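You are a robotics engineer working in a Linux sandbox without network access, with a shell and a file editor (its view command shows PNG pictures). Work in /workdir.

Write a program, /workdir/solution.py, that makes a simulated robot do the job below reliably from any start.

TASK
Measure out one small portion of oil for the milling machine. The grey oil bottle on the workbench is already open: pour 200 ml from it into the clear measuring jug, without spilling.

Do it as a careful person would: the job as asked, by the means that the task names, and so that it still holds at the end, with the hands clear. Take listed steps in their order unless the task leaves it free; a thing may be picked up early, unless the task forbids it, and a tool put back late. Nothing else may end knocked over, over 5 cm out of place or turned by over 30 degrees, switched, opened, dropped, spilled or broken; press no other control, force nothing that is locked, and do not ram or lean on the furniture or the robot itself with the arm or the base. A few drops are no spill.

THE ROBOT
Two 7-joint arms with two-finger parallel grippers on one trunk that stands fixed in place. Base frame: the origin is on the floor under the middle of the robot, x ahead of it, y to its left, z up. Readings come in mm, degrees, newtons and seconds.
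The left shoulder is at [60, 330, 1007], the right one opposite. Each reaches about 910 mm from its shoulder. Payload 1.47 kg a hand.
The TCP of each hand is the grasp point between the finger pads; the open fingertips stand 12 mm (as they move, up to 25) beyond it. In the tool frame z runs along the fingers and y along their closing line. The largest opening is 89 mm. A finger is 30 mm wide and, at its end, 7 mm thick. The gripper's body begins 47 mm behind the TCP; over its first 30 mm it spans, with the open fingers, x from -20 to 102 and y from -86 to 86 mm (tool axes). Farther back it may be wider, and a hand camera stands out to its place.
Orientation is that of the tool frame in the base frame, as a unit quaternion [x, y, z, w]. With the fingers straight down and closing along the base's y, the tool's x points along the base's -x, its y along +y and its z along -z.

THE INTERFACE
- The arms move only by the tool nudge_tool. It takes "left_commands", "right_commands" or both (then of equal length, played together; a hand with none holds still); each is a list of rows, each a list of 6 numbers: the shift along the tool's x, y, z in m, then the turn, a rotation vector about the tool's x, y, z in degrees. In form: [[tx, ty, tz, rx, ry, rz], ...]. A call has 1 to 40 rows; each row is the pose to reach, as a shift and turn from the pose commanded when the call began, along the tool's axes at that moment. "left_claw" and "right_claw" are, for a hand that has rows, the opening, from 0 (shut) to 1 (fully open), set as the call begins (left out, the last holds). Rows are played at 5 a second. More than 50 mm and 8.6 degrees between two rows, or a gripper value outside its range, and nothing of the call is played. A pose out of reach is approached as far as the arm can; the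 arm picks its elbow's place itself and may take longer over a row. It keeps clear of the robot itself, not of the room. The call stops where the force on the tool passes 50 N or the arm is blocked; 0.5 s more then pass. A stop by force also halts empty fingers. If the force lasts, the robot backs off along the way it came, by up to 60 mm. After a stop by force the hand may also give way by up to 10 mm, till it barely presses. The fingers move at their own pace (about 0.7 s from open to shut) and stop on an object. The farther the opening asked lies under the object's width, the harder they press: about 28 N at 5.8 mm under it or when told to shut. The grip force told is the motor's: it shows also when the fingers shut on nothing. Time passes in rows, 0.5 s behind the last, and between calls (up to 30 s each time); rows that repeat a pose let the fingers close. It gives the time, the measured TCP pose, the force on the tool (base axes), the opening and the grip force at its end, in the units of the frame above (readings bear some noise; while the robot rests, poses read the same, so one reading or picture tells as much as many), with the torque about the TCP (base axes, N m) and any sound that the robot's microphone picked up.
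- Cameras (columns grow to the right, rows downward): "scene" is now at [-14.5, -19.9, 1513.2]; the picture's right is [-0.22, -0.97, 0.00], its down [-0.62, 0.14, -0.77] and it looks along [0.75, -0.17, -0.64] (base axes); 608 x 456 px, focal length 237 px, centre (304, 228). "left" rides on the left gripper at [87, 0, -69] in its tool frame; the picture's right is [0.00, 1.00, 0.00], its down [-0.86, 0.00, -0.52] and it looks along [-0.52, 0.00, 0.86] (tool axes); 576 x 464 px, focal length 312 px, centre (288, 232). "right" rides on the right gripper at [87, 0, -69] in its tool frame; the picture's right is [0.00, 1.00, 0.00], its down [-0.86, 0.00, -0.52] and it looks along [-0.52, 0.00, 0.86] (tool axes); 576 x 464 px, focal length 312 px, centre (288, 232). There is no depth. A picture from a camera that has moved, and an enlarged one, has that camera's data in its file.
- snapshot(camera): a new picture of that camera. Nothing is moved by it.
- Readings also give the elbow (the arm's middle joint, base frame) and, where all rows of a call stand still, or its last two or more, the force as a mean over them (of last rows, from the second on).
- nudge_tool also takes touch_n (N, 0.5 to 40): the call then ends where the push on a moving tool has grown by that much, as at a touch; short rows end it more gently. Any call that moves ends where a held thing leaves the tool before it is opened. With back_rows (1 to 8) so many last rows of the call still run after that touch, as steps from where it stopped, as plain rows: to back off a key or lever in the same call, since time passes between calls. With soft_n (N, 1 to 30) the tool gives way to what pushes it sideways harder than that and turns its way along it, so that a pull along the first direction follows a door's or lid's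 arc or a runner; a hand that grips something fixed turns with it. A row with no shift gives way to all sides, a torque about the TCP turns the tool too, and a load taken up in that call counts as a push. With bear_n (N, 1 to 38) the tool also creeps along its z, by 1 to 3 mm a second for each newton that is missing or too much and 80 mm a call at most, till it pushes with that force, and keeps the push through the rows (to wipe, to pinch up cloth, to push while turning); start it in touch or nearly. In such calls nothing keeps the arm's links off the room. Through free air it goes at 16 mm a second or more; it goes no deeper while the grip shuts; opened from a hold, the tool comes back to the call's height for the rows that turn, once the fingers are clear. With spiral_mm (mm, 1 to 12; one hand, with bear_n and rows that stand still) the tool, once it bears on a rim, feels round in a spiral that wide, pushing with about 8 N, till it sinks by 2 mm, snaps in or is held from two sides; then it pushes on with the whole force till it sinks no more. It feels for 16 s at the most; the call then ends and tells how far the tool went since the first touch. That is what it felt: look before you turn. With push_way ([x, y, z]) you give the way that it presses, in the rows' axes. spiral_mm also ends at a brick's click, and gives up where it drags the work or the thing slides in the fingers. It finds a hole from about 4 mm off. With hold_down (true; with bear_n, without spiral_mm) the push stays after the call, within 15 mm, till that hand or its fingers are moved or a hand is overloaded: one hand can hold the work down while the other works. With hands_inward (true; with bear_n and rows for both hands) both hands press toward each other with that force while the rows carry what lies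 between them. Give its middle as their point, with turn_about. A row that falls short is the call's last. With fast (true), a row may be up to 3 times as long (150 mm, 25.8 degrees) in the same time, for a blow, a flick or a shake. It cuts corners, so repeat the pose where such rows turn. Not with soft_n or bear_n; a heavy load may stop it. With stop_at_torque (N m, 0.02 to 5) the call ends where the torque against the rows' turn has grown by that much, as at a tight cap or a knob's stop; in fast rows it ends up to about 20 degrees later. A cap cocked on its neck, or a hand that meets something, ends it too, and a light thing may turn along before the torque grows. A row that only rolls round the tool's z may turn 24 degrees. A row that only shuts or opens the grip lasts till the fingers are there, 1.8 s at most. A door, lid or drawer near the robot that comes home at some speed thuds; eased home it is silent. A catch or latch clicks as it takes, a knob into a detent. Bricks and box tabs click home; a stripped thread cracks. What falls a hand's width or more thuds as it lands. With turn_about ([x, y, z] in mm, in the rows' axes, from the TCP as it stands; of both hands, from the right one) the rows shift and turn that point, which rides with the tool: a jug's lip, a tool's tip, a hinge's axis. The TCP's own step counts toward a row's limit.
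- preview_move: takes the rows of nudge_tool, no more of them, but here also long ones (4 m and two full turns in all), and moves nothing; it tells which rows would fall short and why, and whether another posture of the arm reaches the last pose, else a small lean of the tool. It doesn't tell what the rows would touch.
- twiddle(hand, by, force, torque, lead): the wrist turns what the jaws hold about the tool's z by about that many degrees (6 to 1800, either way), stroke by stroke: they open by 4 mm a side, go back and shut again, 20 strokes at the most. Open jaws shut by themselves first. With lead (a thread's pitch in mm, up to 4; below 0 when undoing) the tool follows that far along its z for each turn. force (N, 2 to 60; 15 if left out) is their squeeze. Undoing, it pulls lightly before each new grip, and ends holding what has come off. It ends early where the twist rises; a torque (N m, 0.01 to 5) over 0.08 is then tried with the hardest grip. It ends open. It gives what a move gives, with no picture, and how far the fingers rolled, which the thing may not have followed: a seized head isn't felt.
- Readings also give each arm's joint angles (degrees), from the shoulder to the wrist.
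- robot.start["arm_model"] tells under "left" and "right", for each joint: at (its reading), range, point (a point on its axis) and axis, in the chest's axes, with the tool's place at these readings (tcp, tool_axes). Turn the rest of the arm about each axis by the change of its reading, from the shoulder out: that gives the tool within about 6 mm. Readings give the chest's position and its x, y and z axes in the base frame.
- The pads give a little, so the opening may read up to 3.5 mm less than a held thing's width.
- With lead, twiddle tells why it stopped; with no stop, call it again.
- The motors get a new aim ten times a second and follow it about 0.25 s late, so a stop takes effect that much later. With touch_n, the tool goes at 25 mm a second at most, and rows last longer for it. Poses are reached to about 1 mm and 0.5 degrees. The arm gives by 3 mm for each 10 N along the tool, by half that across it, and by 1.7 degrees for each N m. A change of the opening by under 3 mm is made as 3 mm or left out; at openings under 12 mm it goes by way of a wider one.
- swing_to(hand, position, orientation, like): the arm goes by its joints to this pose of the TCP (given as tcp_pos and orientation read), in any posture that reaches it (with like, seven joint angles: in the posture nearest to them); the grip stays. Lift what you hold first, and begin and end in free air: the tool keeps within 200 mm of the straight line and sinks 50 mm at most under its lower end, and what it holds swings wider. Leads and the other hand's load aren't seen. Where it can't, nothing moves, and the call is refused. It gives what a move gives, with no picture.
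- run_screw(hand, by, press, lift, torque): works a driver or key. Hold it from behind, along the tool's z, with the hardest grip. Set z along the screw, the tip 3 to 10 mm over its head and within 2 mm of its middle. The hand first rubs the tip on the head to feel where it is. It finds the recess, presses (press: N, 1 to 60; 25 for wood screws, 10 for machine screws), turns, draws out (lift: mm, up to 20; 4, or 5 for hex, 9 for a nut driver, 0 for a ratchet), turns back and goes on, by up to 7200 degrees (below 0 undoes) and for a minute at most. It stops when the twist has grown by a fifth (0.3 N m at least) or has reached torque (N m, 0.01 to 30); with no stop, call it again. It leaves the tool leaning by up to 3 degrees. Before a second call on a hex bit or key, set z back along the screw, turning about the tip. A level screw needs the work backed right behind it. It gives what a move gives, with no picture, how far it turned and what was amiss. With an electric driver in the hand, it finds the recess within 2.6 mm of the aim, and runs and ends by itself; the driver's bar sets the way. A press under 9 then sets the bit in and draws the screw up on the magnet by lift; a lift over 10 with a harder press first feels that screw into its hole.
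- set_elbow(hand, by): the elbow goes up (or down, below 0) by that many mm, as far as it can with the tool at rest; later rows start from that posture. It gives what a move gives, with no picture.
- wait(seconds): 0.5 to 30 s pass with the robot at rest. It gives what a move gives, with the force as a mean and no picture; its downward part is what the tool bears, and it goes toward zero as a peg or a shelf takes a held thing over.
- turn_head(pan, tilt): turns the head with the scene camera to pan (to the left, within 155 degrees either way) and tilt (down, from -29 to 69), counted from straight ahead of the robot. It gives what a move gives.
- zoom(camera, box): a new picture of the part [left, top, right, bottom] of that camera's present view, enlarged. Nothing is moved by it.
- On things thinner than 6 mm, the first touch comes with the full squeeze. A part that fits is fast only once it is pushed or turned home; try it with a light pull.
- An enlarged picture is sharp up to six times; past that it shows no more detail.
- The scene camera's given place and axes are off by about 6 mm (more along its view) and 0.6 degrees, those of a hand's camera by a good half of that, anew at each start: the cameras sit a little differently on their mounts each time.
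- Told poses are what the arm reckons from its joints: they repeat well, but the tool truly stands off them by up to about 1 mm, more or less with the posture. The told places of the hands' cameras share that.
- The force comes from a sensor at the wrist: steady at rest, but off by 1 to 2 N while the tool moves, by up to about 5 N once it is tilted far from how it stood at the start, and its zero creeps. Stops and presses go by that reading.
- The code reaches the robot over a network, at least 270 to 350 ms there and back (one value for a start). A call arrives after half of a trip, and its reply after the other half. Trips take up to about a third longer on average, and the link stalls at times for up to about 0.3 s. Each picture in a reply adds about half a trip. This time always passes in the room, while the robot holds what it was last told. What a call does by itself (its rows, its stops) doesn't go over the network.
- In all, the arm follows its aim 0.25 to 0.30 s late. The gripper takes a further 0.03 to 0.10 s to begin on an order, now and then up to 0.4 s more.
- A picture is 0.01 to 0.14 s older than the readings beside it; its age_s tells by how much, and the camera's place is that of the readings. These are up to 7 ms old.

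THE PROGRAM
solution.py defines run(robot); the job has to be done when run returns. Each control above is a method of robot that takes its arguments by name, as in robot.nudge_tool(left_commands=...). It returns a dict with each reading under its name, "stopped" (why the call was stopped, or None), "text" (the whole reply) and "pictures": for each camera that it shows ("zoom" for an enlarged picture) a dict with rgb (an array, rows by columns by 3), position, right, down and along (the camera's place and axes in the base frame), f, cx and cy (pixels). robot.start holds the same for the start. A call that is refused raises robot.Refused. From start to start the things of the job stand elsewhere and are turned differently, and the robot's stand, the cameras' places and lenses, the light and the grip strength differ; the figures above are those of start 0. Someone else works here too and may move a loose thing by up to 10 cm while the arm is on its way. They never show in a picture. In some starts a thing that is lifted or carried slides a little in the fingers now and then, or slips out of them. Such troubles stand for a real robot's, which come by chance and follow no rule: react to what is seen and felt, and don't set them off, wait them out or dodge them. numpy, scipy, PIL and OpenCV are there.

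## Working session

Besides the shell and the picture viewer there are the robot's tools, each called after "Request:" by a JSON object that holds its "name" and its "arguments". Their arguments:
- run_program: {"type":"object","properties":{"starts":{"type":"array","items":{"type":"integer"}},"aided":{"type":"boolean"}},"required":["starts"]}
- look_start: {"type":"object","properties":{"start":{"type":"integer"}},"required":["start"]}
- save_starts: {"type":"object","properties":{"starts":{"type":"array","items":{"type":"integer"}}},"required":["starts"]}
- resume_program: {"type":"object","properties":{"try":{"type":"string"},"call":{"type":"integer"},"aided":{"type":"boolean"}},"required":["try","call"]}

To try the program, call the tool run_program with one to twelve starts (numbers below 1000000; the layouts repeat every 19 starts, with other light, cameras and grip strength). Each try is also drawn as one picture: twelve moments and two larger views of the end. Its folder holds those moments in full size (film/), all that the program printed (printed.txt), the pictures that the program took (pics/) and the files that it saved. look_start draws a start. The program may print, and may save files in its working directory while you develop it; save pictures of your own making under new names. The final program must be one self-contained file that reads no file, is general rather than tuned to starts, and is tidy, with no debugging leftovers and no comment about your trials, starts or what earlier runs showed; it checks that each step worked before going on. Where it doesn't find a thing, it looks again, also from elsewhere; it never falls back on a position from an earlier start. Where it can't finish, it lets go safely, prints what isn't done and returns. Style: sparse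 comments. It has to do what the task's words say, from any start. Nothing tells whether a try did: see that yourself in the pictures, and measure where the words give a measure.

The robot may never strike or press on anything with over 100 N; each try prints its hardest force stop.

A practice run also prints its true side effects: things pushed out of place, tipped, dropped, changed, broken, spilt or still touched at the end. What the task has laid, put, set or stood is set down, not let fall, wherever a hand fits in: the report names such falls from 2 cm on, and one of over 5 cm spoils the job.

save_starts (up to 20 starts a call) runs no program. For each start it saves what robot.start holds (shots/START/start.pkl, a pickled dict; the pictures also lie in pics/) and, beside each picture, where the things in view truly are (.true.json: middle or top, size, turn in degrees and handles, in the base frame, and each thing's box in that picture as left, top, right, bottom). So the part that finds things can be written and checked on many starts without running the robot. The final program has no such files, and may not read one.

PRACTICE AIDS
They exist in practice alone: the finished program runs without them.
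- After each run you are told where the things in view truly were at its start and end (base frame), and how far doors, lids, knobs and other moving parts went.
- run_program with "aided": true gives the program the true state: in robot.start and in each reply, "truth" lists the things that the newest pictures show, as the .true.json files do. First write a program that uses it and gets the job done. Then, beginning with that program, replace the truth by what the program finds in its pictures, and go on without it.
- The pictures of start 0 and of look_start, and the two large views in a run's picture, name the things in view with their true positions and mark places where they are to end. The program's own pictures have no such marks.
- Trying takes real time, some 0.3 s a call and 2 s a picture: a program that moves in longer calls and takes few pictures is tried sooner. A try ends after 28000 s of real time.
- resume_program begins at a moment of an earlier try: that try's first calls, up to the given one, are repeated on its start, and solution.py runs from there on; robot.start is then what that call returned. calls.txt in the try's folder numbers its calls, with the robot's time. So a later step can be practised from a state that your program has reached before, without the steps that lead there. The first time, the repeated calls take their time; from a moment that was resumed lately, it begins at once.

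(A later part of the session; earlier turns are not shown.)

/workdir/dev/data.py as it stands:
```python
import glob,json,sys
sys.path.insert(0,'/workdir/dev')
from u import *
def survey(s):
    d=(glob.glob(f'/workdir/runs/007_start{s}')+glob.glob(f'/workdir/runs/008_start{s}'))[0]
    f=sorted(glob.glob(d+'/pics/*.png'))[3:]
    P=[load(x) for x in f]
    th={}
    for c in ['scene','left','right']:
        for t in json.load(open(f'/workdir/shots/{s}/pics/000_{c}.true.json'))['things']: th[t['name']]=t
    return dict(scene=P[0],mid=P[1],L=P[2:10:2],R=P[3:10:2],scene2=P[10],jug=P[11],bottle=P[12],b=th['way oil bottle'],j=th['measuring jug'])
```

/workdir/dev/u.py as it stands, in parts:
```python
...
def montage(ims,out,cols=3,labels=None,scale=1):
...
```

```bash
cd /workdir/dev; cat p5_arm.py p6_plan.py
```

```text
# ---------------------------------------------------------------- the arms

# Spheres (x, y, z, radius) around the hand in its tool frame, and around the bottle.
HAND_BALLS = np.array([[0, 0, -250, 48], [0, 0, -200, 44], [0, 0, -150, 50], [0, 20, -100, 42], [0, -20, -100, 42],
                       [45, 0, -100, 22], [87, 0, -69, 25], [0, 62, -55, 26], [0, -62, -55, 26],
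                       [0, 52, -22, 18], [0, -52, -22, 18], [0, 44, 2, 15], [0, -44, 2, 15]], float)
BOTTLE_BALLS = np.array([[x, 0, z, 31] for x in (-30, 0, 30) for z in (27, 65, 100, 135)]
                        + [[0, 0, 170, 28], [0, 0, 205, 18]], float)


class Chain:
    """Kinematics of one arm, for many postures at once."""

    def __init__(self, start, hand):
        model = start["arm_model"][hand]
        chest = pose(np.array(start["chest axes"], float).T, start["chest position"])
        self.at = np.array(model["at"], float)
        self.low, self.high = np.array(model["range"], float).T
        self.point = placed(chest, np.array(model["point"], float))
        self.axis = unit(np.array(model["axis"], float) @ chest[:3, :3].T)
        self.tool = chest @ pose(Rot.from_matrix(np.array(model["tool_axes"], float).T).as_matrix(), model["tcp"])
        self.cross = np.array([np.cross(np.eye(3), a) for a in self.axis])

    def forward(self, q):
        """Tool poses, and a point and the axis of each joint."""
        turn = np.radians(q - self.at)[..., None, None]
        steps = np.eye(3) + np.sin(turn) * self.cross + (1 - np.cos(turn)) * (self.cross @ self.cross)
        R, t = np.tile(np.eye(3), (len(q), 1, 1)), np.zeros((len(q), 3))
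        P, A = np.zeros((2, len(q), 7, 3))
        for i in range(7):
            P[:, i], A[:, i] = R @ self.point[i] + t, R @ self.axis[i]
            R = R @ steps[:, i]
            t = P[:, i] - R @ self.point[i]
        return pose(R, t) @ self.tool, P, A

    def solve(self, goal, q, steps, moving=np.ones(7)):
        """Damped inverse kinematics from the postures q; gives postures and their misses in mm."""
        for left in range(steps, -1, -1):
            T, P, A = self.forward(q)
            turn = Rot.from_matrix(goal[..., :3, :3] @ T[:, :3, :3].swapaxes(1, 2)).as_rotvec()
            e = np.c_[goal[..., :3, 3] - T[:, :3, 3], 200 * turn]
            if not left:
                return q, np.linalg.norm(e, axis=1)
            J = np.concatenate([np.cross(A, T[:, None, :3, 3] - P), 200 * A], axis=2) * moving[:, None]
            dq = np.degrees(J @ np.linalg.solve(J.swapaxes(1, 2) @ J + 150 * np.eye(6), e[..., None]))[..., 0]
            dq /= np.maximum(1, np.abs(dq).max(axis=1, keepdims=True) / 15)
            q = np.clip(q + dq, self.low + 4, self.high - 4)

    def elbow_up(self, goals, seeds):
        """A posture for each goal from each seed, with the third joint held."""
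        wrist = goals[:, :3, 3] - 250 * goals[:, :3, 2] - self.point[1]
        q = seeds + np.degrees(np.arctan2(wrist[:, 1], wrist[:, 0]))[:, None] * np.eye(7)[0]
        return self.solve(goals, q, 16, 1 - np.eye(7)[2])[0]

    def follow(self, paths, q):
        """The postures in which the arm tracks each path, and by how much it misses the poses."""
        track = [(np.broadcast_to(q, (len(paths), 7)), None)]
        for goal in paths.swapaxes(0, 1):
            track.append(self.solve(goal, track[-1][0], 3))
        return [np.stack(part, axis=1) for part in zip(*track[1:])]

    def balls(self, q, holding=False):
        """Centres and radii of spheres that cover the arm and hand."""
        T, P, A = self.forward(q.reshape(-1, 7))
        elbow, wrist, hinge, knuckle = P[:, 3], P[:, 5], A[:, 3], A[:, 5]
        fore = A[:, 4] * np.sign(np.sum(A[:, 4] * (wrist - elbow), axis=1))[:, None]
        arm = [(0.6 * P[:, 2] + 0.4 * P[:, 1] + 30 * A[:, 1], 70), (elbow - 10 * hinge, 55), (elbow + 68 * hinge, 55),
               (wrist - 260 * fore + 45 * hinge, 58), (wrist - 180 * fore, 50),
               (wrist - 95 * fore + 35 * knuckle, 50), (wrist + 55 * knuckle, 48), (wrist, 48)]
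        hand = HAND_BALLS[:, :3] * [1, 0.8 if holding else 1, 1]
        centres = np.concatenate([np.stack([c for c, _ in arm], axis=1), placed(T, hand)], axis=1)
        return centres.reshape(q.shape[:-1] + (-1, 3)), np.r_[[r for _, r in arm], HAND_BALLS[:, 3]]


def blend(A, B, s):
    """Poses at the shares s of the straight way from A to B; A and B may be stacks."""
    A, B = np.broadcast_arrays(A[..., None, :, :], B[..., None, :, :])
    turn = Rot.from_matrix((A[..., :3, :3].swapaxes(-1, -2) @ B[..., :3, :3]).reshape(-1, 3, 3)).as_rotvec()
    turn = turn.reshape(A.shape[:-2] + (3,)) * s[:, None]
    R = Rot.from_rotvec(turn.reshape(-1, 3)).as_matrix().reshape(turn.shape + (3,))
    return pose(A[..., :3, :3] @ R, A[..., :3, 3] + (B - A)[..., :3, 3] * s[:, None])


def shares(count):
    return np.arange(1, count + 1) / count


def eased(count):
    s = shares(count)
    return s - 0.8 * np.sin(2 * np.pi * s) / (2 * np.pi)


def line(A, B, mm, deg=6.0):
    far, turn = gap(A, B)
    return blend(A, B, shares(max(1, int(np.ceil(max(far / mm, turn / deg))))))


def curves(A, B, bends, s):
    """Ways from A to B, bent by offsets (x, y, z, heading) of two control points."""
    off = np.c_[3 * s * (1 - s) ** 2, 3 * s ** 2 * (1 - s)] @ bends
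    straight = blend(A, B, s)
    turn = rot(UP, off[..., 3].ravel()).reshape(off.shape[:-1] + (3, 3))
    return pose(turn @ straight[:, :3, :3], straight[:, :3, 3] + off[..., :3])


class Arm:
    def __init__(self, robot, name):
        self.robot, self.name = robot, name
        self.chain = Chain(robot.start, name)
        self.note(robot.start)
        self.T = self.at

    def note(self, reply):
        def told(key):
            return reply[f"{self.name}_{key}"]

        self.at = pose(Rot.from_quat(told("orientation")).as_matrix(), told("tcp_pos"))
        self.q, self.width = np.array(told("joint angles"), float), told("grip_width")
        self.force = np.array(reply.get(f"{self.name}_mean force") or told("wrist_force"), float)
        self.time, self.stopped = reply["time"], reply.get("stopped")

    def rows(self, path):
        steps = np.linalg.inv(self.T) @ path
        return np.c_[steps[:, :3, 3] / 1000, np.degrees(Rot.from_matrix(steps[:, :3, :3]).as_rotvec())].tolist()

    def play(self, path, claw=None, **options):
        """Goes through the poses; False where it was stopped or fell short."""
        if claw is not None:
            options[f"{self.name}_claw"] = claw
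        for first in range(0, len(path), 40):
            part = np.asarray(path[first:first + 40])
            self.note(self.robot.nudge_tool(**{f"{self.name}_commands": self.rows(part)}, **options))
            far, turn = gap(part[-1], self.at)
            if self.stopped or far > 8 or turn > 3:
                self.T = self.at
                return False
            self.T = part[-1]
        return True

    def go(self, path, **options):
        if not self.play(path, **options):
            raise Setback(f"the {self.name} arm was held up ({self.stopped or 'out of reach'})")

    def swing(self, T, like):
        self.note(self.robot.swing_to(hand=self.name, position=T[:3, 3].tolist(), like=list(map(float, like)),
                                      orientation=Rot.from_matrix(T[:3, :3]).as_quat().tolist()))
        self.T = T if gap(T, self.at)[0] < 5 else self.at
        if self.stopped:
            raise Setback(f"the {self.name} arm was held up ({self.stopped})")

    def grip(self, claw):
        self.play([self.T] * 5, claw=claw)

    def rest(self, seconds):
        self.note(self.robot.wait(seconds=seconds))


# ---------------------------------------------------------------- planning

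LIFT = 22.0
SEEDS = np.array([[-swivel, 15, swivel, 110, *wrist] for swivel in (0, -35, 35)
                  for wrist in ((0, 10, 0), (80, 60, -80), (-80, 60, 80), (80, -50, -80), (-80, -50, 80))], float)


class Grasp:
    """A way to hold the bottle: tool poses in the bottle's frame."""

    def __init__(self, heading, pitch, by_neck=False):
        R, p = aim(heading, pitch), np.radians(pitch)
        if by_neck:
            tcp = (194 + 15 * np.cos(p) + 23 * np.sin(p)) * UP - 10 * np.cos(p) * flat(heading)
        else:
            tcp = 100 * UP - (24 + 0.6 * max(pitch - 15, 0)) * flat(heading)
        self.tool, self.heading, self.by_neck = pose(R, tcp), heading, by_neck
        self.before = shifted(self.tool, -(80 if by_neck else 110) * R[:, 2])
        self.above = shifted(self.before, (40 if by_neck else 130) * UP)
        self.way_in = np.r_[[self.above], blend(self.above, self.before, shares(3)), blend(self.before, self.tool, shares(4))]
        self.width = 33 if by_neck else 57
        self.cost = 250 if by_neck else 2 * abs(pitch - 15)


SIDE_GRASPS = [Grasp(heading, pitch) for heading in (0, 180) for pitch in (15, 5, 25)]
NECK_GRASPS = [Grasp(heading, pitch, True) for heading in range(0, 360, 30) for pitch in (30, 50)]


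def pouring(jug, heading, tilt):
    """The bottle's pose at a tilt: from upright on the jug's left to its lip over the jug's middle."""
    way, rim = flat(heading - 90), jug[:3, 3] + JUG_HEIGHT * jug[:3, 2]
    R = rot(UP, heading) @ rot([1, 0, 0], tilt)
    if tilt >= 45:
        lip = rim + 12 * way + np.interp(tilt, [45, 55, 65, 75, 90], [145, 113, 83, 56, 30]) * UP
        return pose(R, lip - R @ LIP)
    over, s = pouring(jug, heading, 45) @ [0, 0, 110, 1], tilt / 45
    beside = rim - 160 * way + 22 * UP
    return pose(R, beside + (over[:3] - beside) * [s ** 1.7, s ** 1.7, s ** 0.8] - 110 * R[:, 2])


class Planner:
    def __init__(self, arms, room, eye):
        self.arms, self.room, self.eye = arms, room, eye
        self.random = np.random.default_rng(0)

    def clearance(self, arm, q, bottle=None, holding=False):
        """The least gap between the arm and anything else."""
        P, radii = arm.chain.balls(q, holding)
        other = self.arms["left" if arm.name == "right" else "right"]
        gaps = [self.room.off_things(P), self.room.off_furniture(P)]
        gaps += [np.linalg.norm(P - c, axis=-1) - r - 15 for c, r in list(zip(*other.chain.balls(other.q)))[4::2]]
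        if bottle is not None:
            gaps.append(off_bottle(bottle, P))
        gaps = np.min(gaps, axis=0) - radii
        trunk = np.hypot(P[..., 0], np.maximum(np.abs(P[..., 1]) - 330, 0)) - 130 - radii
        return np.minimum(gaps.min(axis=-1), trunk[..., 6:].min(axis=-1))

    def rate(self, arm, paths, q, held=None, least=8.0):
        """A cost for each path (infinite where it can't be taken) and the postures along it."""
        postures, miss = arm.chain.follow(paths, q)
        gaps = self.clearance(arm, postures, holding=held is not None)
        if held is not None:
            P = placed(paths @ held, BOTTLE_BALLS[:, :3])
            gaps = np.minimum(gaps, (self.room.off_things(P) - BOTTLE_BALLS[:, 3]).min(axis=-1))
        slack = np.minimum(postures - arm.chain.low, arm.chain.high - postures).min(axis=(1, 2))
        tight = np.maximum(45 - gaps, 0) ** 2
        cost = 0.3 * (tight.mean(axis=1) + tight.max(axis=1)) + np.maximum(25 - slack, 0) ** 2 + 60 * miss.max(axis=1)
        cost += 0.15 * np.abs(np.diff(postures, axis=1)).sum(axis=(1, 2))
        return np.where((gaps.min(axis=1) < least) | (miss.max(axis=1) > 4), np.inf, cost), postures

    def carried_to(self, arm, start, goals, q):
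        return arm.chain.follow(blend(start, goals, shares(14)), q)[0][:, -1]

    def swing_way(self, arm, like, bottle):
        """Postures to swing through, the last being like; the first is left out where the way is free."""
        via = (arm.q + like) / 2 + self.random.normal(0, 22, (150, 7)) * (np.arange(150) > 0)[:, None]
        s = shares(12)[:, None]
        ways = np.concatenate([arm.q + s * (via - arm.q)[:, None], via[:, None] + s * (like - via)[:, None]], axis=1)
        gaps = self.clearance(arm, ways, bottle)
        enough = min(40, self.clearance(arm, np.array([arm.q, like]), bottle).min() - 8)
        cost = 10 * np.maximum(enough - gaps.min(axis=1), 0) + 0.3 * np.abs(via - via[0]).sum(axis=1)
        cost[np.any((via < arm.chain.low + 5) | (via > arm.chain.high - 5), axis=1) & (np.arange(150) > 0)] = np.inf
        k = cost.argmin()
        if gaps[k].min() < min(enough, 15):
            raise Setback(f"the {arm.name} arm finds no free way")
        return [via[k], like] if k else [like]

    def route(self, arm, goal, held):
        """Rows that carry the bottle to the goal, low and over the bench."""
        best, cost = np.zeros((2, 4)), np.inf
        for size in (1, 1, 0.5, 0.25):
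            bends = best + self.random.normal(0, [130, 130, 70, 30], (130, 2, 4)) * (size if cost < np.inf else 1.3)
            bends[:3] = best, np.zeros((2, 4)), [[0, 0, 300, 0]] * 2
            bends[..., 2] = np.maximum(bends[..., 2], 0)
            paths = curves(arm.T, goal, bends, eased(22))
            foot = (paths @ held)[..., :3, 3]
            costs = self.rate(arm, paths, arm.q, held, least=0)[0] + 2.5 * foot[..., 2].max(axis=1)
            costs += 6 * np.maximum(self.room.front + 35 - foot[..., 0], 0).max(axis=1)
            costs += 0.3 * np.linalg.norm(np.diff(foot, axis=1), axis=2).sum(axis=1)
            best, cost = bends[costs.argmin()], costs.min()
        if cost == np.inf:
            raise Setback("there is no free way for the bottle")
        fine = curves(arm.T, goal, best[None], np.r_[0, eased(60)])[0]
        far, turn = np.max([gap(a, b) for a, b in zip(fine, fine[1:])], axis=0)
        return curves(arm.T, goal, best[None], eased(int(60 * max(far / 28, turn / 5)) + 2))[0]

    def rate_grasps(self, arm, bottles, grasps, seeds):
        """Costs for taking hold of standing bottles, and the postures on the way in."""
        paths = bottles[..., None, :, :] @ np.array([g.way_in for g in grasps])
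        cost, postures = self.rate(arm, paths, arm.chain.elbow_up(paths[:, 0], seeds))
        return cost + [g.cost for g in grasps] + 0.15 * np.abs(postures[:, 0] - arm.q).sum(axis=1), postures

    def holds(self, arm, bottle, grasps, count):
        """The best ways to take the bottle, as cost, grasp and postures."""
        grasps = [g for g in grasps for _ in SEEDS]
        cost, postures = self.rate_grasps(arm, bottle, grasps, np.resize(SEEDS, (len(grasps), 7)))
        chosen = []
        for k in np.argsort(cost)[:np.isfinite(cost).sum()]:
            if len(chosen) < count and all(np.abs(postures[k, 0] - p[0]).max() > 12 for _, _, p in chosen):
                chosen.append((cost[k], grasps[k], postures[k]))
        return chosen

    def rate_pours(self, arm, tool, held, q):
        """The cost and heading of the best pour for a bottle that is held like this."""
        headings = np.arange(-60, 11, 10)
        jug = self.room.jug
        paths = np.array([[pouring(jug, h, tilt) for tilt in range(0, 106, 7)] for h in headings]) @ np.linalg.inv(held)
        cost, postures = self.rate(arm, paths, self.carried_to(arm, tool, paths[:, 0], q), held, least=0)
        P, radii = arm.chain.balls(postures[:, 8:])
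        sight = unit(jug[:3, 3] + 30 * UP - self.eye)
        beside = (np.linalg.norm(np.cross(P - self.eye, sight), axis=-1) - radii).min(axis=(1, 2))
        cost += np.maximum(60 - beside, 0) ** 2 + 2 * np.abs(headings + 25)
        return cost.min(), headings[cost.argmin()]

    def pouring_hold(self, bottle):
        """The side grasp and posture with which the left hand can take the bottle and pour, or None."""
        arm, options = self.arms["left"], [(np.inf,)]
        for cost, grasp, postures in self.holds(arm, bottle, SIDE_GRASPS, 8):
            if cost < 600:
                held = np.linalg.inv(grasp.tool) @ standing(np.zeros(3), grasp.heading)
                cost += self.rate_pours(arm, bottle @ grasp.tool, held, postures[-1])[0]
                options.append((cost, grasp, postures[0]))
        return min(options, key=lambda option: option[0])[1:] or None

    def free_spots(self, near):
        """Poses on the bare bench where the left hand can take the bottle, with their costs."""
        room = self.room
        feet = grid(np.arange(room.front + 75, room.front + 330, 30), np.arange(-400, 450, 30), room.level).reshape(-1, 3)
        spots = np.concatenate([standing(feet, yaw) for yaw in (-55, -35, -15, 5)])
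        bare = room.off_edge(placed(spots, BOTTLE_BALLS[:9:4, :3])).min(axis=1)
        apart = (room.off_things(placed(spots, BOTTLE_BALLS[:, :3])) - BOTTLE_BALLS[:, 3]).min(axis=1)
        keep = (bare > 42) & (apart > 25)
        if not keep.any():
            raise Setback("there is no free spot on the bench")
        spots = spots[keep]
        cost = self.rate_grasps(self.arms["left"], spots, SIDE_GRASPS[:1] * len(spots), SEEDS[0])[0]
        cost += 0.4 * np.linalg.norm(spots[:, :3, 3] - near[:3, 3], axis=1) + 4 * np.maximum(70 - apart[keep], 0)
        order = np.argsort(cost)[:40]
        return spots[order], cost[order]

    def transfer(self, bottle, spots, costs):
        """The arm, grasp, posture and spot for standing the bottle elsewhere."""
        spots = np.concatenate([spots, spots @ standing(np.zeros(3), 180)])
        costs = np.tile(costs, 2) + np.abs(wrap(yaw_of(spots) - yaw_of(bottle)))
        options = [(np.inf,)]
        for arm in self.arms.values():
            for cost, grasp, postures in self.holds(arm, bottle, SIDE_GRASPS, 4) + self.holds(arm, bottle, NECK_GRASPS, 8):
                q = self.carried_to(arm, bottle @ grasp.tool, spots @ grasp.tool, postures[-1])
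                total = cost + costs + self.rate(arm, spots[:, None] @ grasp.way_in[::-1], q)[0]
                options.append((total.min(), arm, grasp, postures[0], spots[total.argmin()]))
        best = min(options, key=lambda option: option[0])
        if best[0] == np.inf:
            raise Setback("neither hand can move the bottle")
        return best[1:]
```

```bash
cd /workdir/dev; cat lib.py t7.py t6.py; cat ../solution.py | tail -80; ls /workdir
```

```text
import pickle,time
from data import *
for _f in ('p1_base','p2_vis','p3_things','p4_room','p5_arm','p6_plan'): exec(compile(open(f'/workdir/dev/{_f}.py').read(),_f,'exec'))
CAL=pickle.load(open('/workdir/dev/cal.pkl','rb'))
def views(s):
    S=survey(s); z,m=CAL[s]
    V={k:View(S[k],'scene',m['scene']) for k in ('scene','mid','scene2','jug','bottle')}
    V['L']=[View(p,'left',m['left']) for p in S['L']]; V['R']=[View(p,'right',m['right']) for p in S['R']]
    w={'scene':wood_tint(V['mid'],z),'left':wood_tint(V['L'][2],z),'right':wood_tint(V['R'][2],z)}
    for v in list(V.values())[:5]+V['L']+V['R']: v.wood=w[v.camera]
    V['z']=z; V['b']=S['b']; V['j']=S['j']
    return V
from lib import *
import sys
R=pickle.load(open('rooms.pkl','rb'))
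class Rb: pass
HOME={'left':(pose(aim(-10,35),[480,320,1250]),[12,-40,0,130,0,40,0]),'right':(pose(aim(10,35),[480,-400,1250]),[5,-40,0,130,0,40,0])}
def setup(s):
    rb=Rb(); rb.start=pickle.load(open(f'/workdir/shots/{s}/start.pkl','rb'))
    arms={n:Arm(rb,n) for n in HOME}
    for a in arms.values(): a.q=hq(a); a.T=HOME[a.name][0]
    room=Room.__new__(Room); room.__dict__=dict(R[s][0])
    return arms,Planner(arms,room,np.array([-10,0,1513.])),R[s][1]
def hq(a): return a.chain.solve(HOME[a.name][0],np.array([HOME[a.name][1]],float),20)[0][0]
def swing(P,a,T,q,B):
    w=P.swing_way(a,q,B); c=min(P.clearance(a,u+shares(12)[:,None]*(v-u),B).min() for u,v in zip([a.q]+w,w)); a.q=q; a.T=T; return '<%d c%d>'%(len(w),c)
def go(P,a,path,held=None,bottle=None):
    qs,m=a.chain.follow(np.array(path)[None],a.q); c=P.clearance(a,qs,bottle,held is not None).min()
    if held is not None:
        X=placed(path@held,BOTTLE_BALLS[:,:3]); c=min(c,(P.room.off_things(X)-BOTTLE_BALLS[:,3]).min()); f=(path@held)[:,:3,3]
        ex=' h%d e%d'%(f[:,2].max()-880,f[:,0].min()-P.room.front)
    else: ex=''
    a.q=qs[0,-1]; a.T=path[-1]; return '[n%d c%d%s%s]'%(len(path),c,' m%.1f'%m.max() if m.max()>.5 else '',ex)
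def take(P,a,B,g,q):
    o=swing(P,a,B@g.above,q,B); o+=go(P,a,B@g.way_in); go(P,a,line(a.T,shifted(a.T,LIFT*UP),20)); return o
def put(P,a,S,g):
    held=np.linalg.inv(g.tool); o=go(P,a,P.route(a,shifted(S@g.tool,LIFT*UP),held),held); o+=go(P,a,S@g.way_in[::-1])
    return o+swing(P,a,HOME[a.name][0],hq(a),S)
def sim(arms,P,B,o=''):
    B0=B
    try:
        h=P.pouring_hold(B)
        if h is None:
            a,g,q,S=P.transfer(B,*P.free_spots(B)); o+=f"MOVE {a.name} neck={g.by_neck} h{wrap(yaw_of(B)+g.heading):.0f} to {S[:2,3]} turn {wrap(yaw_of(S)-yaw_of(B)):.0f} "
            o+=take(P,a,B,g,q)+put(P,a,S,g); B=S; h=P.pouring_hold(B); o+='\n     '
            if h is None: raise Setback('no hold')
        g,q=h;a=arms['left']; o+=f"POUR h{wrap(yaw_of(B)+g.heading):.0f} p{g.cost} "+take(P,a,B,g,q)
        held=np.linalg.inv(g.tool)@standing(np.zeros(3),g.heading); c,h=P.rate_pours(a,a.T,held,a.q); o+=f' c{c:.0f} h{h} '
        path=np.array([pouring(P.room.jug,h,x) for x in range(0,101,4)])@np.linalg.inv(held)
        o+=go(P,a,P.route(a,path[0],held),held); o+=go(P,a,path,held)+str(a.q.round().astype(int)); go(P,a,path[::-1]); o+=put(P,a,B,g)
        if B is not B0:
            a,g,q,S=P.transfer(B,B0[None],np.zeros(1)); o+=f"\n     BACK {a.name} neck={g.by_neck} turn {wrap(yaw_of(S)-yaw_of(B)):.0f} off {wrap(yaw_of(S)-yaw_of(B0)):.0f}"+take(P,a,B,g,q)+put(P,a,S,g)
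    except Setback as e: o+=' FAIL '+str(e)
    return o
if __name__=='__main__':
  for s in map(int,sys.argv[1:] or range(18)):
    t=time.time(); print(s,sim(*setup(s)),'%.1fs'%(time.time()-t),flush=True)
from lib import *
m=CAL[1][1]; z=CAL[1][0]
fs=sorted(glob.glob('/workdir/runs/006_start1/pics/*zoom.png'))
P=[load(f) for f in fs]; V=[View(p,'scene',m['scene']) for p in P if p['position'][2]>1400]
V2=[View(load('/workdir/runs/005_start1/pics/%s_zoom'%k),'scene',m['scene']) for k in ('025','081')]
def prof(v,J,a0,span,img):
    zs=np.arange(-4,60,0.25); ang=a0+np.linspace(-span,span,41)
    P=(51+0.056*zs-1.0)[:,None,None]*flat(ang)+(J[:3,3]+zs[:,None]*J[:3,2])[:,None]
    return zs,v.sample(img,P)
ims=[]
for ref,seq in ((V[0],[V[k] for k in (6,7,8,9,10)]),(V2[0],V2[1:])):
    J=find_jug(ref,z,standing([698,120,z],0)); print(J[:3,3],np.degrees(J[:2,2]),yaw_of(J))
    d=J[:3,3]-ref.eye; a0=np.degrees(np.arctan2(d[1],d[0]))
    for v in seq:
        zs,far=prof(v,J,a0,50,v.log-ref.log); zs,near=prof(v,J,a0+180,45,v.log-ref.log)
        far=np.median(far,1); near=np.median(near,1)
        im=np.full((300,512,3),255,np.uint8)
        for c,col in enumerate(((255,0,0),(0,160,0),(0,0,255))):
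            cv2.polylines(im,[np.c_[np.arange(len(zs))*2,20-far[:,c]*250].astype(np.int32)],False,col,1)
            cv2.polylines(im,[np.c_[np.arange(len(zs))*2,20-near[:,c]*250].astype(np.int32)],False,col,2)
        for zz in range(0,60,5): cv2.line(im,((zz+4)*8,0),((zz+4)*8,300),(200,200,200) if zz%10 else (120,120,120),1)
        ims.append(im)
montage(ims,'/tmp/m.png',3)
        C, r = self.chain.balls(q)
        b = np.hypot(np.maximum(self.front - C[..., 0], 0), np.maximum(C[..., 2] - 880, 0)) - r
        return np.minimum(self.wall - C[..., 1] - r, b).min(axis=1)
    def posture(self, T):
        rng = np.random.default_rng(0)
        q, m = self.chain.solve(T, self.q + rng.normal(0, 40, (150, 7)))
        q = q[m < 1]
        s = np.linspace(0, 1, 12)[:, None, None]
        c = self.clear((self.q + s * (q - self.q)).reshape(-1, 7)).reshape(12, -1)[1:].min(0)
        lim = np.minimum(q - self.chain.lo, self.chain.hi - q).min(1)
        cost = -3 * np.minimum(c, 70) - 3 * np.minimum(lim, 30) + 0.3 * np.abs(q - self.q).sum(1) + 0.3*np.abs(q[:, [0, 2, 4]]).sum(1)
        k = cost.argmin()
        print('posture', q[k], c[k], lim[k])
        return q[k]
    def swing(self, T, like=None):
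        like = self.posture(T) if like is None else like
        kw = dict(like=[float(x) for x in like])
        r = self.robot.swing_to(hand=self.name, position=T[:3, 3].tolist(), orientation=Rot.from_matrix(T[:3, :3]).as_quat().tolist(), **kw)
        self.take(r); self.T = T.copy()
        print('swing', self.name, r['time'], np.array(gap(T, self.read)), self.q, r['stopped'])
        return r
    def torows(self, path):
        inv = np.linalg.inv(self.T)
        rows = []
        for P in path:
            D = inv @ P
            rows.append((D[:3, 3] / 1000).tolist() + np.degrees(Rot.from_matrix(D[:3, :3]).as_rotvec()).tolist())
        return rows
    def rows(self, path, claw=None, **kw):
        if claw is not None: kw[self.name + '_claw'] = claw
        for i in range(0, len(path), 40):
            r = self.robot.nudge_tool(**{self.name + "_commands": self.torows(path[i:i + 40])}, **kw)
            self.take(r); self.T = path[i:i + 40][-1].copy()
            n = self.name
            print('rows', n, r['time'], np.array(gap(self.T, self.read)), self.q, r['stopped'], self.clear(self.q), r[n + '_wrist_force'], r[n + '_moment'], r[n + '_grip_width'], r[n + '_finger_force'], list(r['pictures']))
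            if r['stopped']: self.T = self.read.copy()
        return r
    def go(self, T, mm=40, deg=7, **kw):
        return self.rows(between(self.T, T, mm, deg), **kw)

def project(pic, P):
    d = np.asarray(P, float) - pic['position']
    z = d @ np.array(pic['along'])
    return np.stack([pic['cx'] + pic['f'] * (d @ np.array(pic['right'])) / z, pic['cy'] + pic['f'] * (d @ np.array(pic['down'])) / z], -1)

def zoom_at(robot, cam, pic, P, half):
    u, v = project(pic, P)
    h = pic['f'] * half / ((np.array(P) - pic['position']) @ np.array(pic['along']))
    H, W = pic['rgb'].shape[:2]
    r = robot.zoom(camera=cam, box=[int(max(0, u - h * W / H)), int(max(0, v - h)), int(min(W, u + h * W / H)), int(min(H, v + h))])
    return r
def shift(T, d):
    return pose(T[:3, :3], T[:3, 3] + d)

def both(robot, L, R, TL, TR):
    a, b = between(L.T, TL, 45, 8), between(R.T, TR, 45, 8)
    n = max(len(a), len(b))
    a += [a[-1]] * (n - len(a)); b += [b[-1]] * (n - len(b))
    r = robot.nudge_tool(left_commands=L.torows(a), right_commands=R.torows(b))
    L.take(r); R.take(r); L.T, R.T = TL, TR
    print('both', r['time'], L.q, R.q, r['stopped'], np.array(gap(TL, L.read)), np.array(gap(TR, R.read)), L.clear(L.q))

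def run(robot):
    np.set_printoptions(precision=1, suppress=True, linewidth=190)
    L, R = Hand(robot, 'left'), Hand(robot, 'right')
    TR = pose(aim(10, 35), [480, -400, 1250]); TL = pose(aim(-10, 35), [480, 260, 1250])
    R.swing(TR, [5, -40, 0, 130, 0, 40, 0]); L.swing(TL, [12, -40, 0, 130, 0, 40, 0])
    print(L.clear(L.q))
    robot.turn_head(pan=-3, tilt=38)
    sc = robot.snapshot(camera='scene')['pictures']['scene']
    zoom_at(robot, 'scene', sc, [720, -20, 930], 330)
    for dl, dr in (([0, 0, 0], [0, 0, 0]), ([70, 0, 0], [70, 0, 0]), ([70, -170, 0], [70, 200, 0]), ([0, -170, 0], [0, 200, 0])):
        if any(dl): both(robot, L, R, shift(TL, dl), shift(TR, dr))
        robot.snapshot(camera='left'); r = robot.snapshot(camera='right')
    both(robot, L, R, shift(TL, [0, 60, 0]), TR)
    th = {t['name']: t for t in robot.snapshot(camera='scene')['truth']}
    zoom_at(robot, 'scene', sc, th['measuring jug']['centre'], 115)
    r = zoom_at(robot, 'scene', sc, th['way oil bottle']['centre'], 150)
    import json
    json.dump(r['truth'], open('truth.json', 'w'))
dev
pics
runs
shots
solution.py
start0
tools_list.py
```

```bash
cd /workdir/dev; cat data.py t3.py t5.py; cat x4.py | tail -90; ls ../runs
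```

```text
import glob,json,sys
sys.path.insert(0,'/workdir/dev')
from u import *
def survey(s):
    d=(glob.glob(f'/workdir/runs/007_start{s}')+glob.glob(f'/workdir/runs/008_start{s}'))[0]
    f=sorted(glob.glob(d+'/pics/*.png'))[3:]
    P=[load(x) for x in f]
    th={}
    for c in ['scene','left','right']:
        for t in json.load(open(f'/workdir/shots/{s}/pics/000_{c}.true.json'))['things']: th[t['name']]=t
    return dict(scene=P[0],mid=P[1],L=P[2:10:2],R=P[3:10:2],scene2=P[10],jug=P[11],bottle=P[12],b=th['way oil bottle'],j=th['measuring jug'])
from lib import *
for s in range(18):
    V=views(s); b=V['b']; z=V['z']; t=time.time()
    def err(T): return 'None' if T is None else '%5.1f %5.1f %5.1f'%(*(T[:2,3]-b['centre'][:2]),wrap(yaw_of(T)-b['yaw'],180))
    vs=[V['mid'],V['L'][0],V['L'][2],V['R'][0],V['R'][2]]
    T=find_bottle(vs,z); t1=time.time()-t; sh=fit_bottle(vs,T,(30,30,0,0,0,30))[1]
    T2=find_bottle([V['mid']],z); T3=find_bottle([V['bottle']],z,T);sh3=fit_bottle([V['bottle']],T,(30,30,0,0,0,30))[1]
    t=time.time();G=jug_guesses(V['mid'],z,4); t2=time.time()-t
    j=np.array(V['j']['centre'][:2]); k=[int(np.linalg.norm(g[:2,3]-j-[0,17])) for g in G]
    t=time.time();J=find_jug(V['jug'],z,standing(np.r_[j+[30,-20],z],0)); t3=time.time()-t
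    print(s,'%.1f'%t1,err(T),'%.2f'%sh,'|',err(T2),'|',err(T3),'%.2f'%sh3,'| %.1f'%t2,k,'%.1f'%t3,None if J is None else (J[:3,3]-np.r_[j,880],np.degrees(J[:2,2]),round(float(yaw_of(J)),1),round(fit_jug(V['jug'],J,z)[1],2)))
from lib import *
ims=[];R={}
for s in range(18):
    V=views(s); b=V['b']; z=V['z']; t=time.time()
    vs=[V['mid'],V['L'][0],V['L'][2],V['R'][0],V['R'][2]]
    T=find_bottle(vs,z); j=np.array(V['j']['centre'][:2]);J=find_jug(V['jug'],z,standing(np.r_[j+[30,-20],z],0))
    t=time.time();C=[stereo(h[a],h[b_],z) for h in (V['L'],V['R']) for a,b_ in ((0,1),(3,2))]; t1=time.time()-t
    r=Room(C,vs+[V['scene2']],z,T,J)
    R[s]=(r.__dict__,T)
    print(s,'%.1f %.1f'%(t1,time.time()-t-t1),r.front-j[0],r.left-j[1],T[:2,3]-b['centre'][:2],wrap(yaw_of(T)-b['yaw'],180).round(1))
    im=cv2.applyColorMap((r.height*8).astype(np.uint8),cv2.COLORMAP_JET)[...,::-1].copy(); im[r.height==0]=0; im[(r.bare>0)&(r.height==0)]=90
    cen=grid(*[r.CORNER[k]+10*np.arange(r.SHAPE[k]) for k in (0,1)],z+100)
    im[off_jug(J,cen)<0]=(255,0,255); im[off_bottle(T,cen)<0]=255
    ims.append(cv2.resize(im[::-1,::-1],None,fx=3,fy=3,interpolation=cv2.INTER_NEAREST))
montage(ims,'/tmp/m.png',4,list(range(18)))
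pickle.dump(R,open('rooms.pkl','wb'))

def run(robot):
    np.set_printoptions(precision=1, suppress=True, linewidth=190)
    b = np.array([561., -144, 880]); yaw = -43
    j = np.array([698, 128, 880.])
    L, R = Hand(robot, 'left'), Hand(robot, 'right')
    G = pose(aim(yaw, 15), b + [0, 0, 115] - 24 * flat(yaw))
    B = np.linalg.inv(G) @ pose(rot(UP, yaw), b)
    def tool(head, tilt, lip):
        Rb = rot(UP, head) @ rot([1, 0, 0], tilt)
        return pose(Rb, lip - Rb @ [0, -16, 223]) @ np.linalg.inv(B)
    sc = robot.snapshot(camera='scene')['pictures']['scene']
    r = R.go(pose(aim(40, -5), j + [-230, -150, 110]))
    rp = robot.snapshot(camera='right')['pictures']['right']
    lip = lambda t: j + [-4, -10, 230 - (t - 45) * 1.45]
    L.rows([tool(-25, t, lip(45) + np.array([0, 130, 30]) * (1 - t / 45)) for t in np.linspace(0, 45, 19)[1:]])
    L.rows([tool(-25, t, lip(t)) for t in np.linspace(45, 76, 19)[1:]])
    for t in np.arange(77, 85.1, 1.0):
        r = L.rows([tool(-25, t, lip(t))])
        print('tilt', t)
        zoom_at(robot, 'right', rp, j + [0, 10, 160], 60)
        zoom_at(robot, 'scene', sc, j + [0, 10, 90], 140)
    L.rows([tool(-25, t, lip(t)) for t in np.linspace(85, 60, 6)[1:]])
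    zoom_at(robot, 'right', rp, j + [0, 10, 190], 60)
    zoom_at(robot, 'scene', sc, j + [0, 10, 90], 140)
    r = robot.wait(seconds=3)
    zoom_at(robot, 'right', rp, j + [0, 10, 190], 60)
    zoom_at(robot, 'scene', sc, j + [0, 10, 90], 140)
002_start10
003_start0
004_start1
005_start1
006_start1
007_start0
007_start10
007_start13
007_start17
007_start2
007_start5
008_start1
008_start11
008_start12
008_start14
008_start15
008_start16
008_start3
008_start4
008_start6
008_start7
008_start8
008_start9
```

View /workdir/start0/pics/000_scene.png

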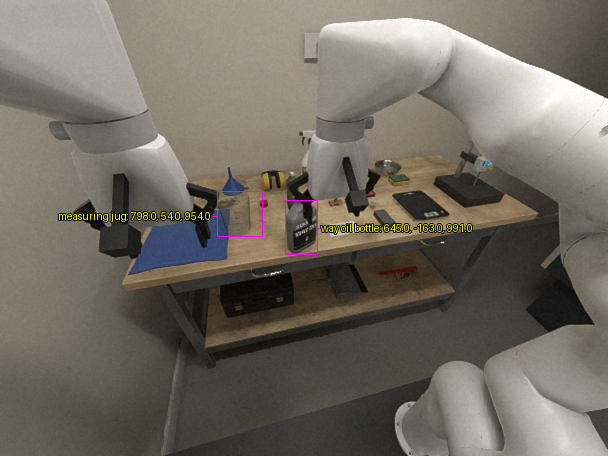

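```bash
cd /workdir/dev; cat u.py; ls ../runs/005_start1/pics/*zoom.png | tr '\n' ' '; ls ../runs/006_start1/pics/*zoom.png| tr '\n' ' '; cat ../runs/005_start1/printed.txt | tail -60
```

```text
import json,numpy as np,cv2
from PIL import Image
np.set_printoptions(precision=1,suppress=True,linewidth=160)
def load(p):
    p=p.replace('.png','')
    d=json.load(open(p+'.json'));d={k:(np.array(v,float) if isinstance(v,list) else v) for k,v in d.items()}
    d['rgb']=np.array(Image.open(p+'.png').convert('RGB'));return d
def ray(pic,u,v):
    return pic['along']+pic['right']*(u-pic['cx'])/pic['f']+pic['down']*(v-pic['cy'])/pic['f']
def onz(pic,u,v,z):
    r=ray(pic,u,v);return pic['position']+r*(z-pic['position'][2])/r[2]
def project(pic, P):
    d = np.asarray(P, float) - pic['position']
    z = d @ np.array(pic['along'])
    return np.stack([pic['cx'] + pic['f'] * (d @ np.array(pic['right'])) / z, pic['cy'] + pic['f'] * (d @ np.array(pic['down'])) / z], -1)
def montage(ims,out,cols=3,labels=None,scale=1):
    ims=[np.array(Image.open(i).convert('RGB')) if isinstance(i,str) else i for i in ims]
    ims=[np.dstack([i]*3) if i.ndim==2 else i for i in ims]
    if scale!=1: ims=[cv2.resize(i,None,fx=scale,fy=scale,interpolation=cv2.INTER_AREA if scale<1 else cv2.INTER_CUBIC) for i in ims]
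    h=max(i.shape[0] for i in ims);w=max(i.shape[1] for i in ims)
    W=np.zeros((h*((len(ims)+cols-1)//cols),w*min(cols,len(ims)),3),np.uint8)
    for k,i in enumerate(ims):
        i=np.ascontiguousarray(i).copy()
        if labels: cv2.putText(i,str(labels[k]),(4,16),0,0.55,(255,0,0),2)
        W[h*(k//cols):h*(k//cols)+i.shape[0],w*(k%cols):w*(k%cols)+i.shape[1]]=i
    Image.fromarray(W).save(out)
../runs/005_start1/pics/025_zoom.png ../runs/005_start1/pics/028_zoom.png ../runs/005_start1/pics/046_zoom.png ../runs/005_start1/pics/049_zoom.png ../runs/005_start1/pics/053_zoom.png ../runs/005_start1/pics/057_zoom.png ../runs/005_start1/pics/060_zoom.png ../runs/005_start1/pics/064_zoom.png ../runs/005_start1/pics/068_zoom.png ../runs/005_start1/pics/071_zoom.png ../runs/005_start1/pics/075_zoom.png ../runs/005_start1/pics/076_zoom.png ../runs/005_start1/pics/080_zoom.png ../runs/005_start1/pics/081_zoom.png ../runs/006_start1/pics/033_zoom.png ../runs/006_start1/pics/034_zoom.png ../runs/006_start1/pics/036_zoom.png ../runs/006_start1/pics/037_zoom.png ../runs/006_start1/pics/039_zoom.png ../runs/006_start1/pics/040_zoom.png ../runs/006_start1/pics/043_zoom.png ../runs/006_start1/pics/044_zoom.png ../runs/006_start1/pics/046_zoom.png ../runs/006_start1/pics/047_zoom.png ../runs/006_start1/pics/049_zoom.png ../runs/006_start1/pics/050_zoom.png ../runs/006_start1/pics/053_zoom.png ../runs/006_start1/pics/054_zoom.png ../runs/006_start1/pics/056_zoom.png ../runs/006_start1/pics/057_zoom.png ../runs/006_start1/pics/059_zoom.png ../runs/006_start1/pics/061_zoom.png ../runs/006_start1/pics/063_zoom.png ../runs/006_start1/pics/064_zoom.png ../runs/006_start1/pics/067_zoom.png ../runs/006_start1/pics/068_zoom.png [-0.87, -1.03, -7.78] [-0.09, 0.2, 0.11] ['time: 51.3']
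rows left 52.7 [0.9 0.1] [ 25.8  25.8 -28.  124.  -17.8 -52.1 -33.7] None [82.3] [-1.1, -1.2, -7.4] [-0.07, 0.22, 0.15] 57.2 27.3 []
tilt 54 [{'name': 'way oil bottle', 'centre': [740.0, 238.0, 1040.0], 'size': [117.0, 58.0, 223.0], 'yaw': -25.0, 'tilt': 54, 'foot_top_z': [951.0, 1129.0]}, {'name': 'measuring jug', 'centre': [698.0, 104.0, 954.0], 'size': [173.0, 120.0, 145.0], 'yaw': -91.0, 'tilt': 2, 'foot_top_z': [878.0, 1030.0], 'handles': [[698.0, 23.0, 958.0]]}]
[-0.74, -1.1, -7.55] [-0.09, 0.22, 0.12] ['time: 54.5']
rows left 56.0 [0.7 0.2] [ 26.5  26.3 -28.9 123.8 -16.9 -53.  -36.5] None [81.1] [-0.7, -1.3, -7.8] [-0.1, 0.19, 0.16] 57.2 27.8 []
tilt 57 [{'name': 'way oil bottle', 'centre': [741.0, 240.0, 1042.0], 'size': [117.0, 58.0, 223.0], 'yaw': -25.0, 'tilt': 57, 'foot_top_z': [957.0, 1128.0]}, {'name': 'measuring jug', 'centre': [698.0, 104.0, 954.0], 'size': [173.0, 120.0, 145.0], 'yaw': -91.0, 'tilt': 2, 'foot_top_z': [878.0, 1030.0], 'handles': [[698.0, 23.0, 958.0]]}]
[-0.7, -1.37, -7.8] [-0.1, 0.19, 0.17] ['time: 57.8']
rows left 59.2 [1.1 0.1] [ 27.3  26.6 -29.9 123.6 -16.2 -53.6 -39.5] None [81.5] [-0.8, -1.1, -7.3] [-0.1, 0.28, 0.14] 57.2 27.6 []
tilt 60 [{'name': 'way oil bottle', 'centre': [742.0, 242.0, 1046.0], 'size': [117.0, 58.0, 223.0], 'yaw': -25.0, 'tilt': 60, 'foot_top_z': [965.0, 1126.0]}, {'name': 'measuring jug', 'centre': [698.0, 104.0, 954.0], 'size': [173.0, 120.0, 145.0], 'yaw': -91.0, 'tilt': 2, 'foot_top_z': [878.0, 1030.0], 'handles': [[698.0, 23.0, 958.0]]}]
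[-0.83, -1.07, -7.28] [-0.1, 0.27, 0.15] ['time: 61.1']
rows left 62.5 [0.8 0.2] [ 28.   27.1 -30.8 123.3 -15.5 -54.1 -42.4] None [80.9] [-1.2, -0.8, -7.7] [-0.12, 0.2, 0.1] 57.2 27.8 []
tilt 63 [{'name': 'way oil bottle', 'centre': [744.0, 244.0, 1049.0], 'size': [117.0, 58.0, 223.0], 'yaw': -25.0, 'tilt': 63, 'foot_top_z': [973.0, 1125.0]}, {'name': 'measuring jug', 'centre': [698.0, 104.0, 954.0], 'size': [173.0, 120.0, 145.0], 'yaw': -91.0, 'tilt': 2, 'foot_top_z': [878.0, 1030.0], 'handles': [[698.0, 23.0, 958.0]]}]
[-1.11, -0.96, -7.65] [-0.12, 0.21, 0.11] ['time: 64.4']
rows left 66.3 [0.4 0.3] [ 28.6  27.4 -31.6 123.2 -15.  -54.9 -45. ] None [80.7] [-1.1, -1.2, -7.2] [-0.09, 0.27, 0.16] 57.2 28.6 []
tilt 66 [{'name': 'way oil bottle', 'centre': [744.0, 246.0, 1052.0], 'size': [117.0, 58.0, 223.0], 'yaw': -25.0, 'tilt': 66, 'foot_top_z': [981.0, 1124.0]}, {'name': 'measuring jug', 'centre': [698.0, 104.0, 954.0], 'size': [173.0, 120.0, 145.0], 'yaw': -91.0, 'tilt': 2, 'foot_top_z': [878.0, 1030.0], 'handles': [[698.0, 23.0, 958.0]]}]
[-1.03, -1.2, -7.3] [-0.09, 0.29, 0.16] ['time: 68.2']
rows left 70.9 [0.1 0.1] [ 29.3  27.7 -32.5 123.  -14.6 -55.3 -47.6] None [81.1] [-0.7, -1.0, -7.7] [-0.12, 0.22, 0.11] 57.2 27.6 []
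tilt 69 [{'name': 'way oil bottle', 'centre': [745.0, 248.0, 1056.0], 'size': [117.0, 58.0, 223.0], 'yaw': -25.0, 'tilt': 69, 'foot_top_z': [989.0, 1123.0]}, {'name': 'measuring jug', 'centre': [698.0, 104.0, 954.0], 'size': [173.0, 120.0, 145.0], 'yaw': -91.0, 'tilt': 2, 'foot_top_z': [878.0, 1030.0], 'handles': [[698.0, 23.0, 958.0]]}]
[-1.02, -0.97, -7.69] [-0.12, 0.22, 0.12] ['time: 72.7']
rows left 74.7 [0.9 0.3] [ 29.8  28.  -33.3 122.8 -14.2 -56.  -50. ] None [81.4] [-1.0, -1.0, -7.5] [-0.13, 0.24, 0.12] 57.2 27.6 []
tilt 72 [{'name': 'way oil bottle', 'centre': [745.0, 249.0, 1059.0], 'size': [117.0, 58.0, 223.0], 'yaw': -25.0, 'tilt': 72, 'foot_top_z': [997.0, 1121.0]}, {'name': 'measuring jug', 'centre': [698.0, 104.0, 954.0], 'size': [173.0, 120.0, 145.0], 'yaw': -91.0, 'tilt': 2, 'foot_top_z': [878.0, 1030.0], 'handles': [[698.0, 23.0, 958.0]]}]
[-0.68, -0.94, -7.56] [-0.13, 0.25, 0.1] ['time: 76.5']
rows left 78.5 [0.8 0.2] [ 30.7  28.4 -34.1 122.6 -13.4 -56.6 -52.8] None [81.1] [-1.1, -1.3, -7.6] [-0.12, 0.23, 0.17] 57.2 27.5 []
tilt 75 [{'name': 'way oil bottle', 'centre': [746.0, 249.0, 1062.0], 'size': [117.0, 58.0, 223.0], 'yaw': -25.0, 'tilt': 75, 'foot_top_z': [1004.0, 1119.0]}, {'name': 'measuring jug', 'centre': [698.0, 104.0, 954.0], 'size': [173.0, 120.0, 145.0], 'yaw': -91.0, 'tilt': 2, 'foot_top_z': [878.0, 1030.0], 'handles': [[698.0, 23.0, 958.0]]}]
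[-1.09, -1.2, -7.6] [-0.12, 0.23, 0.15] ['time: 80.3']
rows left 82.2 [0.5 0.3] [ 31.5  28.5 -35.1 122.4 -13.1 -56.8 -55.5] None [83.1] [-0.8, -1.5, -7.5] [-0.1, 0.27, 0.18] 57.2 27.9 []
tilt 78 [{'name': 'way oil bottle', 'centre': [746.0, 250.0, 1065.0], 'size': [117.0, 58.0, 223.0], 'yaw': -25.0, 'tilt': 78, 'foot_top_z': [1013.0, 1118.0]}, {'name': 'measuring jug', 'centre': [698.0, 104.0, 954.0], 'size': [173.0, 120.0, 145.0], 'yaw': -91.0, 'tilt': 2, 'foot_top_z': [878.0, 1030.0], 'handles': [[698.0, 23.0, 958.0]]}]
[-0.98, -1.35, -7.32] [-0.1, 0.28, 0.16] ['time: 84.1']
rows left 86.0 [0.7 0.2] [ 32.2  29.3 -35.9 122.1 -12.3 -58.  -58.3] None [80.9] [-0.7, -0.7, -7.4] [-0.08, 0.26, 0.05] 57.2 27.8 []
tilt 81 [{'name': 'way oil bottle', 'centre': [746.0, 250.0, 1069.0], 'size': [117.0, 58.0, 223.0], 'yaw': -25.0, 'tilt': 81, 'foot_top_z': [1023.0, 1115.0]}, {'name': 'measuring jug', 'centre': [698.0, 104.0, 954.0], 'size': [173.0, 120.0, 145.0], 'yaw': -91.0, 'tilt': 2, 'foot_top_z': [878.0, 1030.0], 'handles': [[698.0, 23.0, 958.0]]}]
[-0.77, -0.69, -7.34] [-0.09, 0.24, 0.07] ['time: 87.9']
rows left 89.9 [0.4 0.4] [ 33.   29.3 -36.9 122.  -12.1 -58.3 -61. ] None [83.3] [-0.6, -0.9, -7.4] [-0.06, 0.19, 0.09] 57.2 28.1 []
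tilt 84 [{'name': 'way oil bottle', 'centre': [746.0, 250.0, 1073.0], 'size': [117.0, 58.0, 223.0], 'yaw': -25.0, 'tilt': 84, 'foot_top_z': [1033.0, 1114.0]}, {'name': 'measuring jug', 'centre': [698.0, 104.0, 954.0], 'size': [173.0, 120.0, 145.0], 'yaw': -90.0, 'tilt': 2, 'foot_top_z': [878.0, 1029.0], 'handles': [[698.0, 23.0, 958.0]]}]
[-0.69, -0.98, -6.92] [-0.06, 0.19, 0.12] ['time: 91.7']
rows left 93.7 [0.4 0.2] [ 33.7  29.8 -37.6 121.8 -11.4 -59.1 -63.5] None [82.5] [-0.9, -1.1, -6.3] [-0.04, 0.19, 0.11] 57.2 27.9 []
tilt 87 [{'name': 'way oil bottle', 'centre': [746.0, 250.0, 1077.0], 'size': [117.0, 58.0, 223.0], 'yaw': -25.0, 'tilt': 87, 'foot_top_z': [1042.0, 1112.0]}, {'name': 'measuring jug', 'centre': [698.0, 104.0, 953.0], 'size': [173.0, 120.0, 145.0], 'yaw': -90.0, 'tilt': 2, 'foot_top_z': [878.0, 1029.0], 'handles': [[698.0, 24.0, 958.0]]}]
[-0.91, -1.12, -5.91] [-0.03, 0.19, 0.13] ['time: 95.5']
rows left 99.6 [0.5 0.3] [ 22.5  25.  -24.1 124.5 -19.8 -51.2 -26. ] None [80.6] [-1.2, -0.5, -5.0] [-0.06, 0.2, 0.08] 57.2 27.5 []
time: 103.4
left_tcp_pos: [713.3, 237.8, 1034.8]
left_orientation: [0.665, -0.387, 0.615, -0.174]
left_wrist_force: [-1.0, -1.4, -5.2]
left_mean force: [-0.92, -1.31, -5.18]
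left_moment: [-0.05, 0.21, 0.19]
left_grip_width: 57.2
left_finger_force: 28.0
left_joint angles: [22.3, 24.8, -24.0, 124.5, -20.2, -50.8, -25.5]
left_elbow: [222.0, 287.0, 1252.9]
right_tcp_pos: [487.8, -2.3, 970.2]
right_orientation: [0.72, 0.262, 0.604, -0.221]
right_wrist_force: [-0.2, 0.3, 0.2]
right_mean force: [-0.27, 0.29, 0.18]
right_moment: [-0.03, 0.01, -0.06]
right_grip_width: 88.8
right_finger_force: 0.1
right_joint angles: [9.7, -4.6, 26.8, 144.7, 174.0, 40.8, -173.9]
right_elbow: [78.9, -302.9, 1302.9]
chest position: [0.2, -0.1, 1007.1]
chest axes: [[1.0, 0.0, -0.0001], [0.0, 1.0, 0.0], [0.0001, 0.0, 1.0]]
head pan, tilt: [8.0, 38.7]
```

```bash
cd /workdir/dev; python -c "
from u import *
montage(['../runs/005_start1/pics/%s_zoom.png'%k for k in ('025','075','076','080','081')]+['../runs/006_start1/pics/068_zoom.png'],'/tmp/m.png',3)
"
```

```text
(no output)
```

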